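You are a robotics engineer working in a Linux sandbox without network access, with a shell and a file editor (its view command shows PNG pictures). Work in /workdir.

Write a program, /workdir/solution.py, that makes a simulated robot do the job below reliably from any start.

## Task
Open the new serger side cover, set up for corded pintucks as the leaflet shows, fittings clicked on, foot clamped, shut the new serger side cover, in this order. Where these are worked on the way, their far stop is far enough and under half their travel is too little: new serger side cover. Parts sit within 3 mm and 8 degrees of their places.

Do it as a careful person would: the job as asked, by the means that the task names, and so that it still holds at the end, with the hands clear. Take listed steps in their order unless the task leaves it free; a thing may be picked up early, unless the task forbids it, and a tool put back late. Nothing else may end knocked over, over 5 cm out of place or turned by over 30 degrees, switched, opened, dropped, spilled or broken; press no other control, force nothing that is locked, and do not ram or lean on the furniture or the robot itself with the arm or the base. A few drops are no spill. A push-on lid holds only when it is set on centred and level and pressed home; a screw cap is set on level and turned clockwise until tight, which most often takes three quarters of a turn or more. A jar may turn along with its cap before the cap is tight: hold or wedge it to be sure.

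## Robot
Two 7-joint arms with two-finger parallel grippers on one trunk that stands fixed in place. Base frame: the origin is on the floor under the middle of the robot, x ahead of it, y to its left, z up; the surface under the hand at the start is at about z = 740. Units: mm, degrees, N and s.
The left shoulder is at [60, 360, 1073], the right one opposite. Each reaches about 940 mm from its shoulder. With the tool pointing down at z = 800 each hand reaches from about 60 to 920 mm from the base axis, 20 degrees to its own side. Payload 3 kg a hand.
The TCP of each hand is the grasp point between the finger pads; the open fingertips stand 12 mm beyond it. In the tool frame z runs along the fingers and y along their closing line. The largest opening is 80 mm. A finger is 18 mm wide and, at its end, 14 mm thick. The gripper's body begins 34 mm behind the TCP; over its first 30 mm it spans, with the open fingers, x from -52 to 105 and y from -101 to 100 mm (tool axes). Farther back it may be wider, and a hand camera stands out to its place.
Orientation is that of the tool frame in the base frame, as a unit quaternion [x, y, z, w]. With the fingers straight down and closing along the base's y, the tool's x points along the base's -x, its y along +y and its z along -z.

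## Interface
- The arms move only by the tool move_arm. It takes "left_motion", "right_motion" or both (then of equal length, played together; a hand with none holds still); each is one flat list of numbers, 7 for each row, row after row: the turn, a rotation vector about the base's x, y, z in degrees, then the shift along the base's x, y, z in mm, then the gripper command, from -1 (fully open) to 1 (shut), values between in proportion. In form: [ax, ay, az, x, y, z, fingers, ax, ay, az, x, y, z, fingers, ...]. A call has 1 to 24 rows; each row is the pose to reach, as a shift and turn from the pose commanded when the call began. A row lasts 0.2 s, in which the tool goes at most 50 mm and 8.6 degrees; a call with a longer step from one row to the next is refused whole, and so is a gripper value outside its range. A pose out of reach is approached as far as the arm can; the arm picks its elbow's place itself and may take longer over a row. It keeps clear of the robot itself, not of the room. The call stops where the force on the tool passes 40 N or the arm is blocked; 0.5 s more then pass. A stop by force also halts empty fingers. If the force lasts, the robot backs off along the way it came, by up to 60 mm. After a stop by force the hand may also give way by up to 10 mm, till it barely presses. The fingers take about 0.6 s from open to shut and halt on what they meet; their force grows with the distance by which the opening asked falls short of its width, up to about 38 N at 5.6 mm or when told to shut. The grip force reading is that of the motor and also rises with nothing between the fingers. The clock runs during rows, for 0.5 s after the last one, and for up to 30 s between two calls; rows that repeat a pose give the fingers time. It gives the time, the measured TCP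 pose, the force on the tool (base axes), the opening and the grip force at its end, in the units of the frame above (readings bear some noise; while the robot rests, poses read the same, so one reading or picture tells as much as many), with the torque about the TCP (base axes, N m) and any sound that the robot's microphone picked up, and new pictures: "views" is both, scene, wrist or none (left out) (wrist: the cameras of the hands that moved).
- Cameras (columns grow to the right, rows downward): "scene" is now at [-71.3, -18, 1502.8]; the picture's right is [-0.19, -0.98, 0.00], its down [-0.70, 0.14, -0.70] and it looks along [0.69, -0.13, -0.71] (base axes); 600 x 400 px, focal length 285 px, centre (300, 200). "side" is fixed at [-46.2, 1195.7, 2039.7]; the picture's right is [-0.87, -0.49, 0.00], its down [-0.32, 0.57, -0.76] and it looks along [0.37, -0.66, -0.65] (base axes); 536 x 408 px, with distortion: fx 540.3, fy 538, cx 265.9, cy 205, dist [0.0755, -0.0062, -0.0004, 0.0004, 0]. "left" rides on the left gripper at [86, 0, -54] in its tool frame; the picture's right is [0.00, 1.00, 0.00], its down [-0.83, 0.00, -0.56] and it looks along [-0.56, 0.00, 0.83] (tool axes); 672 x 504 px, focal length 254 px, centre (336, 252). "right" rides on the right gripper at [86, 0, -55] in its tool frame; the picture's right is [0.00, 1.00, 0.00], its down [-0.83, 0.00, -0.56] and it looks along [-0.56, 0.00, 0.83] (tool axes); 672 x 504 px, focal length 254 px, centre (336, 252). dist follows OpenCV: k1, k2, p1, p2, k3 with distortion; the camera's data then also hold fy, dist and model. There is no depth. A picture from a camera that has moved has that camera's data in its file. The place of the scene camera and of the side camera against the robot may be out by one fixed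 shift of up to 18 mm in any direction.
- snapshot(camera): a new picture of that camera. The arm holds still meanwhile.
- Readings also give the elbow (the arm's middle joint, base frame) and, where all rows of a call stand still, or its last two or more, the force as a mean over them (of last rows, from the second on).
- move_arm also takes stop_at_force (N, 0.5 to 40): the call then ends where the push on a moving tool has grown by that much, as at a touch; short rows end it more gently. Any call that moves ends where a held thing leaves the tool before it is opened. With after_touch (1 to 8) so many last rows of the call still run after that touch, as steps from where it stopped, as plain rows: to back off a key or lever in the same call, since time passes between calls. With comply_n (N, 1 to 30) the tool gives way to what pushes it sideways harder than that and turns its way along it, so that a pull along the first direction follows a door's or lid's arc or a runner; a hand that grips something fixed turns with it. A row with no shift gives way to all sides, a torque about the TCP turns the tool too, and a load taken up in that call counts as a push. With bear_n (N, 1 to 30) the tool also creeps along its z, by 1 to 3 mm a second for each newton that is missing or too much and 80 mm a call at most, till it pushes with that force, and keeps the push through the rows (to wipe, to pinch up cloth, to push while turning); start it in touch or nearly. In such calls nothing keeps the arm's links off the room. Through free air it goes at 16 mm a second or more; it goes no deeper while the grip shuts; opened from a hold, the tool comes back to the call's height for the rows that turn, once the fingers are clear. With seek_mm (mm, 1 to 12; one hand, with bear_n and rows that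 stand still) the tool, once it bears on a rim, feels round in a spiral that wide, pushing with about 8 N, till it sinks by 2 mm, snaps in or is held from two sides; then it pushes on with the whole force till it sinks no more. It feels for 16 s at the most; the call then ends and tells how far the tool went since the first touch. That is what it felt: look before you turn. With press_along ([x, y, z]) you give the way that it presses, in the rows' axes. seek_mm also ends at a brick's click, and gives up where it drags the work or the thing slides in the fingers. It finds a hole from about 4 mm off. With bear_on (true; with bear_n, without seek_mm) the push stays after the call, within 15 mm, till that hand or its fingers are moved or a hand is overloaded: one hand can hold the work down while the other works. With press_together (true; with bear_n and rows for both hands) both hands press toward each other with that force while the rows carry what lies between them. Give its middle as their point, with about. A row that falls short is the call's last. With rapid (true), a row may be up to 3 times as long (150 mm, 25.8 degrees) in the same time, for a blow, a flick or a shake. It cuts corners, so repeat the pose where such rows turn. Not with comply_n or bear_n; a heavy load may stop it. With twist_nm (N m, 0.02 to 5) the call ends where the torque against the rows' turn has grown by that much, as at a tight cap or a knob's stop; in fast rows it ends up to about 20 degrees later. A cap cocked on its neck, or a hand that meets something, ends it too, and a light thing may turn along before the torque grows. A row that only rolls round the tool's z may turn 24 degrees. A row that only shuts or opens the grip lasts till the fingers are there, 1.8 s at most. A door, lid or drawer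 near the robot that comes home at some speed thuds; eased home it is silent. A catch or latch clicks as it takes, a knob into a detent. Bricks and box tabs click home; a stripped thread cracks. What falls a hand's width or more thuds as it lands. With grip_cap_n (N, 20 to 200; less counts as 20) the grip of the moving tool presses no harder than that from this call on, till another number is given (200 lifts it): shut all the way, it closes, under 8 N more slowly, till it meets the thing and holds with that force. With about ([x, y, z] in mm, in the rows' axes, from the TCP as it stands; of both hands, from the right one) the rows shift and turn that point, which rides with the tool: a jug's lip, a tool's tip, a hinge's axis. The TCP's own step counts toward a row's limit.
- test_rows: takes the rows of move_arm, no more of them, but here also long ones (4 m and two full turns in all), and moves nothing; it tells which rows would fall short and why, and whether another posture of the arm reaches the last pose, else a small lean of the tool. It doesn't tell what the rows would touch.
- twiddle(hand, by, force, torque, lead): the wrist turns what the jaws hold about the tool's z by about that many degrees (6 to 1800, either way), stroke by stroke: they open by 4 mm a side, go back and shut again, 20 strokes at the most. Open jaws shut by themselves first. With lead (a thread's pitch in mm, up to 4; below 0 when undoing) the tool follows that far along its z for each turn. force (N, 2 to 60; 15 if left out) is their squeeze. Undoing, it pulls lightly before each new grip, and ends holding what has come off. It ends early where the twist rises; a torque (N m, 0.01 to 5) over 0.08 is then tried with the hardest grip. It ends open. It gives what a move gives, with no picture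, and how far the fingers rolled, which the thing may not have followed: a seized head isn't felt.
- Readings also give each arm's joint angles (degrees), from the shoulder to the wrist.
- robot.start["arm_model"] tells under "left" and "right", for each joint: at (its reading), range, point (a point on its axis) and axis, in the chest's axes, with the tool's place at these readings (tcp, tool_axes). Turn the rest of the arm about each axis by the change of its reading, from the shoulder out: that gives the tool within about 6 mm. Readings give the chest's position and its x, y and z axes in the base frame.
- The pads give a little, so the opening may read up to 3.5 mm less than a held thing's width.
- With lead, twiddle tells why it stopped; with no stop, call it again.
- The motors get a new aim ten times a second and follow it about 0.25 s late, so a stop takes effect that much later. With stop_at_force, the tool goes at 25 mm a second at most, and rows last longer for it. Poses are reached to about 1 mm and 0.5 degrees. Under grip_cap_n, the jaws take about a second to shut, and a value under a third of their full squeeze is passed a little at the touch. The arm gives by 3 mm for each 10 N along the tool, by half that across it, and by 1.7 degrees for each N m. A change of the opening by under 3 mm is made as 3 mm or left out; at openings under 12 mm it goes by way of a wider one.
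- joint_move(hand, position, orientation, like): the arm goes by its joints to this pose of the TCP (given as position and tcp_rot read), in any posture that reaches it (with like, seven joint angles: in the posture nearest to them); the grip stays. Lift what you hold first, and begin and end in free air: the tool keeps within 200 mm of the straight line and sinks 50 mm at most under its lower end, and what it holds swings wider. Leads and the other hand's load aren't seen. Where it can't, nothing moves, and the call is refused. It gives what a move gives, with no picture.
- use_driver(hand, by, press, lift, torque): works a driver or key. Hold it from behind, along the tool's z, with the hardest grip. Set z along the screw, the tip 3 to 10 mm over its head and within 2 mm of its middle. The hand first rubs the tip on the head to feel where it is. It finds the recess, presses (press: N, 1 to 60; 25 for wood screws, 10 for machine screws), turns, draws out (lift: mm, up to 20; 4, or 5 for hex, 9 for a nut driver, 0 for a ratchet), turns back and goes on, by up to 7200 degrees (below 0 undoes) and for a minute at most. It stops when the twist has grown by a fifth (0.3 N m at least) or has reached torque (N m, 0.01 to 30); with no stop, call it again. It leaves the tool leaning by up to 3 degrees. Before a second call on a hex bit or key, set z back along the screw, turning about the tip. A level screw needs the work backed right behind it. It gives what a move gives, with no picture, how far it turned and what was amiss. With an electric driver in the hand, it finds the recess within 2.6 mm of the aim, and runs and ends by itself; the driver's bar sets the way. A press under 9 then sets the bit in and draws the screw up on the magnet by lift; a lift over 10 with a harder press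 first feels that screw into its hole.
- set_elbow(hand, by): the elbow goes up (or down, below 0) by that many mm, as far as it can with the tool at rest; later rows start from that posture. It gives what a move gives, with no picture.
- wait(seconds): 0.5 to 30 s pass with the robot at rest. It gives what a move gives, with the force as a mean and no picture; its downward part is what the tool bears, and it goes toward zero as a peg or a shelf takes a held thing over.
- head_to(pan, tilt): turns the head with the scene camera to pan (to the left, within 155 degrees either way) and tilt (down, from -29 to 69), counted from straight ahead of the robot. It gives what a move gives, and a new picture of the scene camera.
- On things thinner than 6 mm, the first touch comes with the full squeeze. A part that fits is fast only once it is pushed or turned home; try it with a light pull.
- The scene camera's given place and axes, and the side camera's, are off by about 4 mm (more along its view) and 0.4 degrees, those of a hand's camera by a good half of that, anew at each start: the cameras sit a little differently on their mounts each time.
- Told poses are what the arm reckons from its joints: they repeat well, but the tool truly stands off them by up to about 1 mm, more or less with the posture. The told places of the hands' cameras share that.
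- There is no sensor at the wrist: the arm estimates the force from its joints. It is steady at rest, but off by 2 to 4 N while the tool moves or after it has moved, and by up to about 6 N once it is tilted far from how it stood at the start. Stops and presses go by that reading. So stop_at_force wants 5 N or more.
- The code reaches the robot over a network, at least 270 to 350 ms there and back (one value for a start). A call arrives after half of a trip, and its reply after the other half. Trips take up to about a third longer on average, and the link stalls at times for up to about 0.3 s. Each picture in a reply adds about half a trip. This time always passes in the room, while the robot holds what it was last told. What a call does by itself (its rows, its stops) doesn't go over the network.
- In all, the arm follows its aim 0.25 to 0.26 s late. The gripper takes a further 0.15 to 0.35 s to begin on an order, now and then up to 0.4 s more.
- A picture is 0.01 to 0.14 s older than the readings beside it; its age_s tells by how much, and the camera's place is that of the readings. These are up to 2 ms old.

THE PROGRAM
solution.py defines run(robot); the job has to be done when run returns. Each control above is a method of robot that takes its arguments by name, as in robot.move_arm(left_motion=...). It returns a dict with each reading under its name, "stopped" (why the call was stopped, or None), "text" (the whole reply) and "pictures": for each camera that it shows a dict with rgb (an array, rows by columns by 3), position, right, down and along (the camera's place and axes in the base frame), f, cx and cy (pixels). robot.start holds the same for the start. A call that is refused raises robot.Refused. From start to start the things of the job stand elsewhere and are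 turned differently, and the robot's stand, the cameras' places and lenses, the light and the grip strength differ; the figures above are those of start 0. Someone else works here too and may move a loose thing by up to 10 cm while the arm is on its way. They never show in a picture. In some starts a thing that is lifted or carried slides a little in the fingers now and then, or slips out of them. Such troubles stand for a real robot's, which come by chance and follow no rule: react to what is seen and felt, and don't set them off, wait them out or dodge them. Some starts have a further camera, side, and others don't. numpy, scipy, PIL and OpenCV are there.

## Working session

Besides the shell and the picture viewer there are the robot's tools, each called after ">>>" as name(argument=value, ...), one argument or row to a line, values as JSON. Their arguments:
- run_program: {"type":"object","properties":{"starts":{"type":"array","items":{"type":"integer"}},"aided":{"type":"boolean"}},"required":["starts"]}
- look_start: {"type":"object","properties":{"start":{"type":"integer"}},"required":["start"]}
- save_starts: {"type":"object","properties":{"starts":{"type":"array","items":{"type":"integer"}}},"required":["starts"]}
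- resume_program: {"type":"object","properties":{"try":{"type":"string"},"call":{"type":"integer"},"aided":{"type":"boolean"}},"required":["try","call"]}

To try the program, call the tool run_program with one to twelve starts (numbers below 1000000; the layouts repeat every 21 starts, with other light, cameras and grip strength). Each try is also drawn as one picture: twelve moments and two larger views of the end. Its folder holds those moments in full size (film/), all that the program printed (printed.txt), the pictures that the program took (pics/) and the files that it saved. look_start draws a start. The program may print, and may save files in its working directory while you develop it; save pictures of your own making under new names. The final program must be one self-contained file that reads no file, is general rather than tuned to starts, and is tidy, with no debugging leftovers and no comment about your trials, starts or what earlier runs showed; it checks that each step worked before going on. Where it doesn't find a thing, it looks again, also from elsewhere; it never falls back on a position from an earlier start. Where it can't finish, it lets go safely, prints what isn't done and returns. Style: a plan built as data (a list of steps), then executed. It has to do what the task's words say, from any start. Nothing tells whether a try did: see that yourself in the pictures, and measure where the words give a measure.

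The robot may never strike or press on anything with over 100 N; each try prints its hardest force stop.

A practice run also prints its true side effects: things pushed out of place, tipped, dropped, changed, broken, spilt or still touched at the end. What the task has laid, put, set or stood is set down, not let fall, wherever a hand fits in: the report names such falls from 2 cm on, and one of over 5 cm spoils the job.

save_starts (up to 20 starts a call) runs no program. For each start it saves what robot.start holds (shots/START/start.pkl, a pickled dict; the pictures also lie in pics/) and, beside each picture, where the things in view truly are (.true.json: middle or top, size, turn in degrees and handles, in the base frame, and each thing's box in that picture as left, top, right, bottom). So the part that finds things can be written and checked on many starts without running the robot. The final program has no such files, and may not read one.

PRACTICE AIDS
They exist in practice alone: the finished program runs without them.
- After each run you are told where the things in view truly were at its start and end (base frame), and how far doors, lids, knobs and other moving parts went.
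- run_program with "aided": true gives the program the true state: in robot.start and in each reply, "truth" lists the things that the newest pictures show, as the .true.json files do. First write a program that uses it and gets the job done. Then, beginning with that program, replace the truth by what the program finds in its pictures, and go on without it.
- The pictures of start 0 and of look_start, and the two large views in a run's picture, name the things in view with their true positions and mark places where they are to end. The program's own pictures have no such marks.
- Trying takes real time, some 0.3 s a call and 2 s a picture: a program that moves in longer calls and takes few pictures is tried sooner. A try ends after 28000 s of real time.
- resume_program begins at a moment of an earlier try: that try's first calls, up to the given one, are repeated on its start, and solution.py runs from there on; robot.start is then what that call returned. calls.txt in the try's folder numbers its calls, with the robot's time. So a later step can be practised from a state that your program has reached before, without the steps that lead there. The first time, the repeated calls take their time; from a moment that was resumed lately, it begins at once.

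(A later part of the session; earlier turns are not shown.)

```bash
cd /workdir && ls -la && wc -l src/*.py exp/*.py
```

```text
total 160
drwxr-xr-x 10 agent agent  4096 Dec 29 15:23 .
drwxr-xr-x 22 root  root   4096 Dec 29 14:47 ..
drwxr-xr-x  2 agent agent  4096 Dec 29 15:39 __pycache__
-rw-r--r--  1 agent agent  2509 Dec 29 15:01 ba.py
-rw-r--r--  1 agent agent 18623 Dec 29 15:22 built.py
-rw-r--r--  1 agent agent   176 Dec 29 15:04 cal0_left.npy
-rw-r--r--  1 agent agent   176 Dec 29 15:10 cal0_right.npy
-rw-r--r--  1 agent agent   689 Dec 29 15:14 dev.py
-rw-r--r--  1 agent agent   342 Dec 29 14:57 e1.py
-rw-r--r--  1 agent agent  1351 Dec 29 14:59 e2.py
-rw-r--r--  1 agent agent  1522 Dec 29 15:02 e3.py
-rw-r--r--  1 agent agent  1935 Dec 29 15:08 e4.py
drwxr-xr-x  2 agent agent  4096 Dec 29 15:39 exp
-rw-r--r--  1 agent agent   920 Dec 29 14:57 geo.py
-rw-r--r--  1 agent agent   349 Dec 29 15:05 lay.py
-rwxr-xr-x  1 agent agent   113 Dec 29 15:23 mk.sh
-rw-r--r--  1 agent agent   668 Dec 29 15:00 mont.py
-rw-r--r--  1 agent agent  2778 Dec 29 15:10 ortho.py
drwxr-xr-x  2 agent agent  4096 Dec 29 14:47 pics
-rw-r--r--  1 agent agent    35 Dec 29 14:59 runinfo.sh
drwxr-xr-x 17 agent agent  4096 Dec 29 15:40 runs
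drwxr-xr-x 23 agent agent  4096 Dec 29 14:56 shots
-rw-r--r--  1 agent agent 22033 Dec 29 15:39 solution.py
drwxr-xr-x  2 agent agent  4096 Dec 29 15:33 src
drwxr-xr-x  3 agent agent  4096 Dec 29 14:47 start0
-rw-r--r--  1 agent agent   541 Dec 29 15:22 t2.py
-rw-r--r--  1 agent agent   401 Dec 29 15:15 t_lay.py
-rw-r--r--  1 agent agent  2277 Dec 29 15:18 t_place.py
drwxr-xr-x  2 agent agent  4096 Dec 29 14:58 v
-rw-r--r--  1 agent agent  3704 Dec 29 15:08 xlib.py
  106 src/a_math.py
  104 src/b_body.py
  103 src/c_scene.py
  159 src/d_hand.py
   10 exp/e10.py
   21 exp/e11.py
   44 exp/e5.py
   21 exp/e6.py
   24 exp/e7.py
   30 exp/e8.py
   19 exp/e9.py
   28 exp/lib.py
  669 total
```

```bash
cd /workdir && cat src/a_math.py src/b_body.py src/c_scene.py
```

```text
"""Sets a serger up for corded pintucks with two arms.

Lengths are in mm, angles in degrees, forces in N. Places on the serger are given in its own
frame (u to its back, v to its left, z up from the floor), whose origin is on the side cover's hinge.
"""
import math

import cv2
import numpy as np
from scipy.optimize import least_squares
from scipy.spatial.transform import Rotation

X, Y, Z = np.eye(3)
TABLE = 740.0


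class Trouble(Exception):
    """A step did not do what it should."""


# ---------------------------------------------------------------- geometry

def vec(*values):
    return np.array(values, float)


def unit(v):
    v = np.asarray(v, float)
    return v / np.linalg.norm(v, axis=-1, keepdims=True)


def turn(axis, degrees):
    """The rotation matrix about a unit axis."""
    a = math.radians(degrees)
    k = np.array([[0, -axis[2], axis[1]], [axis[2], 0, -axis[0]], [-axis[1], axis[0], 0]])
    return np.eye(3) + math.sin(a) * k + (1 - math.cos(a)) * k @ k


def rotation_vector(matrix):
    """Axis times angle, in degrees."""
    return np.degrees(cv2.Rodrigues(np.ascontiguousarray(matrix))[0].ravel())


def from_vector(degrees):
    return cv2.Rodrigues(np.radians(np.asarray(degrees, float)))[0]


def heading(v):
    return math.degrees(math.atan2(v[1], v[0]))


def wrapped(degrees):
    return (degrees + 180.0) % 360.0 - 180.0


class Pose:
    """A place and an orientation; also the frame that they span."""

    def __init__(self, p, R=np.eye(3)):
        self.p, self.R = np.array(p, float), np.array(R, float)

    def __matmul__(self, other):
        return Pose(self.at(other.p), self.R @ other.R)

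    def at(self, points):
        return np.asarray(points, float) @ self.R.T + self.p

    def local(self, points):
        return (np.asarray(points, float) - self.p) @ self.R

    def inverse(self):
        return Pose(-self.p @ self.R, self.R.T)

    def shifted(self, by):
        return Pose(self.p + by, self.R)

    def backed(self, by):
        return self.shifted(-by * self.R[:, 2])

    @property
    def yaw(self):
        return heading(self.R[:, 0])


def level(x, y, z, yaw=0.0):
    return Pose((x, y, z), turn(Z, yaw))


def pointing(azimuth, tilt):
    """Tool axes with a level closing line, the fingers tilted from straight down toward the azimuth.

    The camera is under the fingers when the tilt is positive, and over them when it is negative.
    """
    return turn(Z, azimuth) @ turn(Y, 180.0 - tilt)


def tilt_of(R):
    return math.degrees(math.atan2(-R[2, 0], -R[2, 2]))


def between(a, b, step=45.0, swing=8.0):
    """Poses along the straight way from a to b, without a."""
    w = rotation_vector(b.R @ a.R.T)
    n = max(1, math.ceil(np.linalg.norm(b.p - a.p) / step), math.ceil(np.linalg.norm(w) / swing))
    return [Pose(a.p + (b.p - a.p) * k / n, from_vector(w * k / n) @ a.R) for k in range(1, n + 1)]


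# ---------------------------------------------------------------- the robot's body

def ball_box(low, high, radius, spacing):
    """Balls (x, y, z, radius) that line a box from inside."""
    axes = [np.linspace(a + radius, b - radius, math.ceil((b - a - 2 * radius) / spacing) + 1)
            for a, b in zip(low, high)]
    grid = np.stack(np.meshgrid(*axes, indexing="ij"), -1).reshape(-1, 3)
    outer = ((grid == grid.min(0)) | (grid == grid.max(0))).any(1)
    return np.c_[grid[outer], np.full(outer.sum(), radius)]


def ball_line(a, b, radius, count):
    return np.c_[np.linspace(a, b, count), np.broadcast_to(radius, count)]


PALM = np.vstack([
    ball_box((-20, -102, -102), (20, 101, -34), 9, 13),
    ball_line((0, 0, -70), (0, 0, -100), (24, 30, 33), 3),
    ball_box((-53, -17, -82), (-28, 17, -43), 5, 9),
    ball_line((28, 0, -95), (84, 0, -70), 7, 7),
    ball_box((74, -14, -83), (111, 14, -47), 8, 11),
    ball_line((0, 0, -148), (0, 0, -240), 46, 5),
    [(34 * math.cos(a), 34 * math.sin(a), -118, 11) for a in np.arange(16) * math.pi / 8],
    ball_line((0, 45, -128), (0, 70, -128), 24, 2),
    ball_line((0, -45, -114), (0, -92, -114), 10, 4)])
FINGER = np.vstack([
    ball_box((-9, 0, -6), (9, 14, 12), 2.5, 6.5),
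    ball_line((-5, 14, -10), (-5, 21, -28), 5.5, 3),
    ball_line((5, 14, -10), (5, 21, -28), 5.5, 3)])
HAND_CAMERA = Pose((86, 0, -54), np.array([[0, 1, 0], [-0.827, 0, -0.5622], [-0.5622, 0, 0.827]]).T)


def finger_balls(gap):
    one = FINGER + (0, gap / 2, 0, 0)
    return np.vstack([one, one * (1, -1, 1, 1)])


def carried(balls, pose):
    return np.c_[pose.at(balls[:, :3]), balls[:, 3]]


class Chain:
    """Kinematics of one arm."""

    def __init__(self, model, chest):
        self.zero = np.array(model["at"], float)
        self.low, self.high = np.array(model["range"], float).T
        self.points = chest.at(model["point"])
        self.axes = unit(np.array(model["axis"], float) @ chest.R.T)
        axes = Rotation.from_matrix(np.array(model["tool_axes"], float).T).as_matrix()
        self.tool = chest @ Pose(model["tcp"], axes)
        self.handed = -np.sign(model["point"][0][1])

    def forward(self, joints):
        """The tool's pose, and a point on each joint's axis with that axis."""
        R, t = np.eye(3), np.zeros(3)
        points, axes = np.empty((7, 3)), np.empty((7, 3))
        for i in range(7):
            points[i], axes[i] = R @ self.points[i] + t, R @ self.axes[i]
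            R = R @ turn(self.axes[i], joints[i] - self.zero[i])
            t = points[i] - R @ self.points[i]
        return Pose(t, R) @ self.tool, points, axes

    def solve(self, pose, joints, rounds=12, margin=3.0):
        """The joint angles nearest to the given ones that reach the pose, or None."""
        q = np.array(joints, float)
        low, high = np.minimum(self.low + margin, q), np.maximum(self.high - margin, q)
        for _ in range(rounds):
            tool, points, axes = self.forward(q)
            error = np.r_[(pose.p - tool.p) / 400, np.radians(rotation_vector(pose.R @ tool.R.T))]
            if np.abs(error).max() < 0.002:
                return q
            jacobian = np.vstack([np.cross(axes, tool.p - points).T / 400, axes.T])
            for _ in range(2):
                step = np.degrees(jacobian.T @ np.linalg.solve(jacobian @ jacobian.T + 4e-4 * np.eye(6), error))
                stuck = ((q <= low) & (step < 0)) | ((q >= high) & (step > 0))
                if not stuck.any():
                    break
                jacobian[:, stuck] = 0
            q = np.clip(q + step * min(1.0, 25 / max(np.abs(step).max(), 1e-9)), low, high)
        return None

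    def follow(self, poses, joints):
        """The joint angles along a row of poses, or None if one is out of reach."""
        postures = []
        for pose in poses:
            joints = self.solve(pose, joints)
            if joints is None:
                return None
            postures.append(joints)
        return postures

    def balls(self, joints):
        """Balls that hold the elbow, the forearm and the wrist. The forearm is cranked inward."""
        _, points, axes = self.forward(joints)
        elbow, wrist, inward = points[3], points[5], axes[5] * self.handed
        back = axes[4] * np.sign(axes[4] @ (elbow - wrist))
        return np.vstack([
            ball_line(wrist, wrist + 78 * inward, 54, 3),
            ball_line(wrist + 80 * inward + 50 * back, wrist + 50 * inward + 190 * back, 48, 4),
            ball_line(wrist + 230 * back, wrist + 330 * back, 62, 3),
            ball_line(elbow - 50 * axes[3], elbow + 50 * axes[3], 66, 2)])


# ---------------------------------------------------------------- things in the way

def joined(a, b):
    """The signed distance to a corner, from the signed distances to its two faces."""
    return np.hypot(np.maximum(a, 0), np.maximum(b, 0)) + np.minimum(np.maximum(a, b), 0)


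class Block:
    """A box between two corners of a frame, its edges along the frame's y rounded."""

    def __init__(self, frame, low, high, rounding=0.0):
        self.frame = frame @ Pose((vec(*low) + high) / 2)
        self.half, self.rounding = (vec(*high) - low) / 2, rounding
        reach = np.abs(self.frame.R) @ self.half
        self.low, self.high = self.frame.p - reach, self.frame.p + reach

    def distance(self, points):
        d = np.abs(self.frame.local(points)) - self.half
        return joined(joined(d[..., 0] + self.rounding, d[..., 2] + self.rounding) - self.rounding, d[..., 1])


class Post:
    """An upright cylinder or cone."""

    def __init__(self, foot, height, radius, top_radius=None):
        self.foot, self.height = vec(*foot), height
        self.radii = radius, radius if top_radius is None else top_radius
        wide = max(self.radii)
        self.low, self.high = self.foot - (wide, wide, 0), self.foot + (wide, wide, height)

    def distance(self, points):
        d = points - self.foot
        out = np.hypot(d[..., 0], d[..., 1]) - np.interp(d[..., 2], (0, self.height), self.radii)
        return joined(out, np.abs(d[..., 2] - self.height / 2) - self.height / 2)


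class Balls:
    """A body made of balls."""

    def __init__(self, balls):
        self.balls = balls
        self.low, self.high = (balls[:, :3] - balls[:, 3:]).min(0), (balls[:, :3] + balls[:, 3:]).max(0)

    def distance(self, points):
        return (np.linalg.norm(points[:, None] - self.balls[:, :3], axis=-1) - self.balls[:, 3]).min(1)


def clearance(solids, balls, enough=40.0):
    """The least distance from balls (one set, or a stack of sets) to the solids."""
    balls = np.asarray(balls)
    flat = balls.reshape(-1, 4)
    least = np.full(len(flat), enough)
    low, high = flat[:, :3] - flat[:, 3:] - enough, flat[:, :3] + flat[:, 3:] + enough
    lowest, highest = low.min(0), high.max(0)
    for solid in solids:
        if (solid.low < highest).all() and (solid.high > lowest).all():
            near = np.flatnonzero(((low < solid.high) & (high > solid.low)).all(1))
            least[near] = np.minimum(least[near], solid.distance(flat[near, :3]) - flat[near, 3])
    return least.reshape(balls.shape[:-1]).min(-1)


BED, DECK = 854.0, 950.0
CONE_PINS = [(153.5, -186.1), (153.4, -258.6), (148.0, -335.1)]
REEL_PIN = (55.0, -340.0)
PIN_TOP = 1010.0
MAST, MAST_TOP = (98.7, -279.0), 1144.0
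HINGE = vec(0, 0, 758)
COVER_TRAVEL = 55.0
LEVER_PIVOT, LEVER_TRAVEL = vec(0.3, 36, 912), 50.0
SERGER_BLOCKS = {
    "bed": ((-129, -184, TABLE), (126, -58, BED), 0),
    "pillar": ((-38, -308, TABLE), (173, -183, DECK), 0),
    "door handle": ((-46, -300, 866), (-36, -284, 902), 0),
    "head": ((-34, -308, 920), (75, 31, 1016), 38),
    "thread guides": ((70, -308, 940), (83, -120, 998), 0),
    "face": ((-34, -58, 903), (74, 31, 975), 6),
    "take-up": ((-42, -56, 908), (-30, -24, 1005), 3),
    "needle housing": ((-39, -80, 922), (-15, -59, 950), 0),
    "needle": ((-38, -80, 880), (25, -60, 925), 0),
    "slider": ((-42, -126, 950), (-30, -102, 968), 0),
    "selector": ((-44, -262, 955), (-30, -240, 975), 0),
    "dial": ((-30, -329, 940), (14, -305, 984), 0),
    "feed lever": ((-33, -331, 802), (1, -305, 815), 0),
    "handwheel": ((50, -332, 786), (118, -305, 854), 0),
    "deck": ((21, -363, 893), (190, -149, DECK), 0),
    "lever": ((-30, 28, 886), (8, 44, 921), 0)}


def serger_solids(frame, cover_angle):
    solids = {name: Block(frame, *shape) for name, shape in SERGER_BLOCKS.items()}
    cover = frame @ Pose(HINGE, turn(X, -cover_angle))
    solids["cover wall"] = Block(cover, (-125, -8, -6), (126, 2, 96))
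    solids["cover top"] = Block(cover, (-129, -58, 88), (126, 2, 96))
    solids["cover front"] = Block(cover, (-122, -58, 0), (-80, 0, 96))
    solids["cover back"] = Block(cover, (116, -58, 0), (126, 0, 96))
    solids["cover handle"] = Block(cover, (-51, 0, 79), (-9, 9, 87))
    solids["mast"] = Post(frame.at((*MAST, DECK)), MAST_TOP - DECK, 6.5)
    for k, pin in enumerate(CONE_PINS + [REEL_PIN]):
        solids[f"pin {k}"] = Post(frame.at((*pin, DECK)), PIN_TOP - DECK, 6.5, 3)
    solids["table"] = Block(level(0, 0, 0), (150, -1500, 700), (1500, 1500, TABLE))
    return solids
```

```bash
cd /workdir && cat src/d_hand.py exp/lib.py dev.py mk.sh
```

```text
# ---------------------------------------------------------------- moving

OPEN = 80.0
NO_LOAD = np.empty((0, 4))


class Hand:
    """One arm with its gripper and its camera."""

    def __init__(self, rig, side):
        start = rig.robot.start
        self.rig, self.side = rig, side
        chest = Pose(start["chest position"], np.array(start["chest axes"], float).T)
        self.chain = Chain(start["arm_model"][side], chest)
        self.middle = 70.0 * self.chain.handed
        self.opening, self.load = OPEN, NO_LOAD
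        self.correction = np.zeros(6)
        self.read(start)
        self.aim = self.pose

    def read(self, reply):
        def reading(name):
            return np.array(reply[f"{self.side}_{name}"], float)
        self.pose = Pose(reading("position"), Rotation.from_quat(reading("tcp_rot")).as_matrix())
        self.joints, self.force = reading("joint angles"), reading("contact_force")
        self.gap = float(reading("finger_gap"))

    def azimuth(self, R):
        """The azimuth of tool axes, counted within the wrist's own range of roll."""
        return self.middle + wrapped(heading(R[:, 1]) - 90.0 - self.middle)

    def sweep(self, start, way, step=45.0, swing=8.0):
        """Poses along straight ways; the closing line stays level and the roll in its range."""
        poses = [start]
        for goal in way:
            a = poses[-1]
            ends = np.array([(self.azimuth(p.R), tilt_of(p.R)) for p in (a, goal)])
            n = math.ceil(max(np.linalg.norm(ends[1] - ends[0]) / swing, np.linalg.norm(goal.p - a.p) / step))
            for k in range(1, n):
                angles = ends[0] + (ends[1] - ends[0]) * k / n
                poses += between(poses[-1], Pose(a.p + (goal.p - a.p) * k / n, pointing(*angles)), 49, 8.4)
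            poses += between(poses[-1], goal, 49, 8.4)
        return poses[1:]

    def balls(self, gap=None, load=None):
        """The hand and what it holds, in the tool's frame."""
        gap = max(self.gap, self.opening) if gap is None else gap
        return np.vstack([PALM, finger_balls(gap), self.load if load is None else load])

    def bulk(self):
        """The whole arm as something for the other one to keep away from."""
        hand = np.vstack([ball_line((0, -70, -55), (0, 70, -55), 62, 3), [(0, 0, -15, 55), (80, 0, -65, 48)],
                          ball_line((0, 0, -130), (0, 0, -230), 75, 3)])
        return Balls(np.vstack([carried(hand, self.pose), self.chain.balls(self.joints) + (0, 0, 0, 20)]))

    def room(self, solids, poses, joints=None, gap=None, load=None, least=-np.inf):
        """The clearance at each of a row of poses and the postures there; None if they can't be taken."""
        own = self.balls(gap, load)
        room = clearance(solids, [carried(own, pose) for pose in poses])
        if (room < least).any():
            return None
        postures = self.chain.follow(poses, self.joints if joints is None else joints)
        if postures is None:
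            return None
        room = np.minimum(room, clearance(solids, [self.chain.balls(q) for q in postures]) - 4)
        return (room, postures) if (room >= least).all() else None

    def play(self, poses, **options):
        """Goes through the poses, a row each. False if the arm was stopped on the way."""
        command = float(np.clip(1 - self.opening / 40, -1, 1))
        views = options.pop("views", None)
        for first in range(0, len(poses), 24):
            part = poses[first:first + 24]
            rows = [float(x) for pose in part
                    for x in (*rotation_vector(pose.R @ self.aim.R.T), *(pose.p - self.aim.p), command)]
            if views and first + 24 >= len(poses):
                options["views"] = views
            reply = self.rig.call("move_arm", **{f"{self.side}_motion": rows}, **options)
            if reply["stopped"]:
                return False
            self.aim = part[-1]
        return True

    def go(self, *way, step=45.0, settle=0, **options):
        poses = self.sweep(self.aim, way, step)
        return self.play(poses + poses[-1:] * settle, **options)

    def must_go(self, *way, **options):
        if not self.go(*way, **options):
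            raise Trouble(f"the {self.side} hand was stopped: {self.rig.reply['stopped']}")

    def grip(self, opening, **options):
        self.opening = opening
        self.play([self.aim] * 2, **options)

    def routes(self, start, goal, hubs):
        """Ways from start to goal, the plainest first."""
        yield [goal]
        floor = min(start.p[2], goal.p[2])
        heights = [h for h in np.arange(880.0, 1330.0, 55.0) if h > floor + 20]

        def lifted(pose, height):
            return pose.shifted(max(height - pose.p[2], 0) * Z)
        for height in heights:
            yield [lifted(start, height), lifted(goal, height), goal]
        for height in heights:
            for hub in hubs:
                place = vec(*hub[:2], height)
                yield [lifted(start, height), Pose(place, start.R), Pose(place, goal.R), lifted(goal, height), goal]
                yield [Pose(place, start.R), Pose(place, goal.R), goal]

    def plan(self, solids, goal, hubs, then=(), start=None, joints=None, gap=None, load=None):
        """The first roomy route to the goal from which the poses after it can be reached."""
        start = start or self.aim
        own = self.balls(gap, load)
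        ends = clearance(solids, [carried(own, start), carried(own, goal)])
        if ends[1] < 2:
            return None
        best = None
        for way in self.routes(start, goal, hubs):
            poses = self.sweep(start, way, 20, 6)
            places = np.array([pose.p for pose in poses])
            wanted = np.minimum(22.0, np.minimum(*(
                end - 2 + 0.12 * np.linalg.norm(places - pose.p, axis=1) for end, pose in zip(ends, (start, goal)))))
            found = self.room(solids, poses, joints, gap, load, np.minimum(wanted, 5.0))
            if found is None:
                continue
            postures = self.chain.follow(then, found[1][-1])
            if postures is None or then and clearance(solids, [self.chain.balls(q) for q in postures]).min() < 4:
                continue
            lack = (wanted - found[0]).max()
            if best is None or lack < best[0]:
                best = lack, way, (postures or found[1])[-1]
            if lack <= 0:
                break
        return best and best[1:]


class Rig:
    """The robot: it keeps both hands' readings, and what was last heard, up to date."""

    def __init__(self, robot):
        self.robot, self.reply, self.sounds = robot, robot.start, []
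        self.left, self.right = Hand(self, "left"), Hand(self, "right")

    def call(self, control, **arguments):
        try:
            self.reply = getattr(self.robot, control)(**arguments)
        except self.robot.Refused as refusal:
            raise Trouble(f"{control} was refused: {refusal}") from None
        for hand in (self.left, self.right):
            if f"{hand.side}_position" in self.reply:
                hand.read(self.reply)
            if self.reply["stopped"]:
                hand.aim = hand.pose
        self.sounds += [line for line in self.reply["text"].splitlines() if line.startswith("heard")]
        return self.reply



F=level(518,70,0,20)
def placed(R,point,tip=(0,0,0)): return Pose(np.asarray(point,float)-R@np.asarray(tip,float),R)
def mp(u,v,z,az,tilt,tip=(0,0,0)): return placed(pointing(az+20,tilt),F.at((u,v,z)),tip)
U,V=F.R[:,0],F.R[:,1]
def r1(x): return np.round(x,1).tolist()
def tr(rig,*names):
    T=rig.reply.get('truth') or []
    T=T if isinstance(T,list) else T['things']
    return [(t['name'][-10:],r1(F.local(t['centre'])),t.get('now',t.get('yaw')),t.get('tilt')) for t in T if any(n in t['name'] for n in names)]
def info(h,tag,*names):
    r=h.rig.reply
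    extra=[l for l in r['text'].splitlines() if l.split(':')[0] not in KNOWN and not l.startswith(('left_','right_','left j','right j'))]
    print(tag,'t',r['time'],r1(F.local(h.pose.p)),'F',r1(h.force@F.R),'gap',h.gap,extra,tr(h.rig,*names) if names else '')
KNOWN=('time','chest position','chest axes','head pan, tilt')
def travel(h,S,goal,then=(),**k):
    hubs=[F.at((-230,150,0)),F.at((-230,-100,0))] if h.side=='left' else [F.at((-200,-450,0)),F.at((-250,-300,0))]
    found=h.plan(list(S.values())+[(h.rig.left if h.side=='right' else h.rig.right).bulk()],goal,hubs,then)
    if not found: raise Trouble('no way')
    pred=h.chain.follow(h.sweep(h.aim,found[0],20,6),h.joints)[-1]
    h.must_go(*found[0],settle=1,**k)
    print('  way',len(found[0]),'q',r1(h.joints),'dq',np.round(h.joints-pred),'off',r1(h.pose.p-goal.p))
def look(h,eye,target,down,**k):
    a=unit(F.at(target)-F.at(eye));d=F.R@np.asarray(down,float);d=unit(d-a*(d@a))
    cam=Pose(F.at(eye),np.array([np.cross(d,a),d,a]).T)
    p=cam@HAND_CAMERA.inverse()
    return Pose(p.p,Rotation.from_matrix(p.R).as_matrix())
import sys,glob,pickle,json
sys.path.insert(0,'/workdir')
def source(): return ''.join(open(f).read() for f in sorted(glob.glob('/workdir/src/*.py')))
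open('/workdir/built.py','w').write(source())
from built import *
class Fake:
    class Refused(Exception):pass
    def __init__(s,n): s.start=pickle.load(open(f'/workdir/shots/{n}/start.pkl','rb'))
def things(s):
    th={}
    for f in sorted(glob.glob(f'/workdir/shots/{s}/pics/*.true.json')):
        for t in json.load(open(f))['things']: th.setdefault((t['name'],tuple(t['centre'])),t)
    return list(th.values())
def true_frame(s):
    p=[t for t in things(s) if 'side cover' in t['name']][0]['pivot'];return level(p[0],p[1],0,20)
#!/bin/bash
cd /workdir; cat src/[a-d]_*.py exp/lib.py exp/$1.py > solution.py; python -m py_compile solution.py
```

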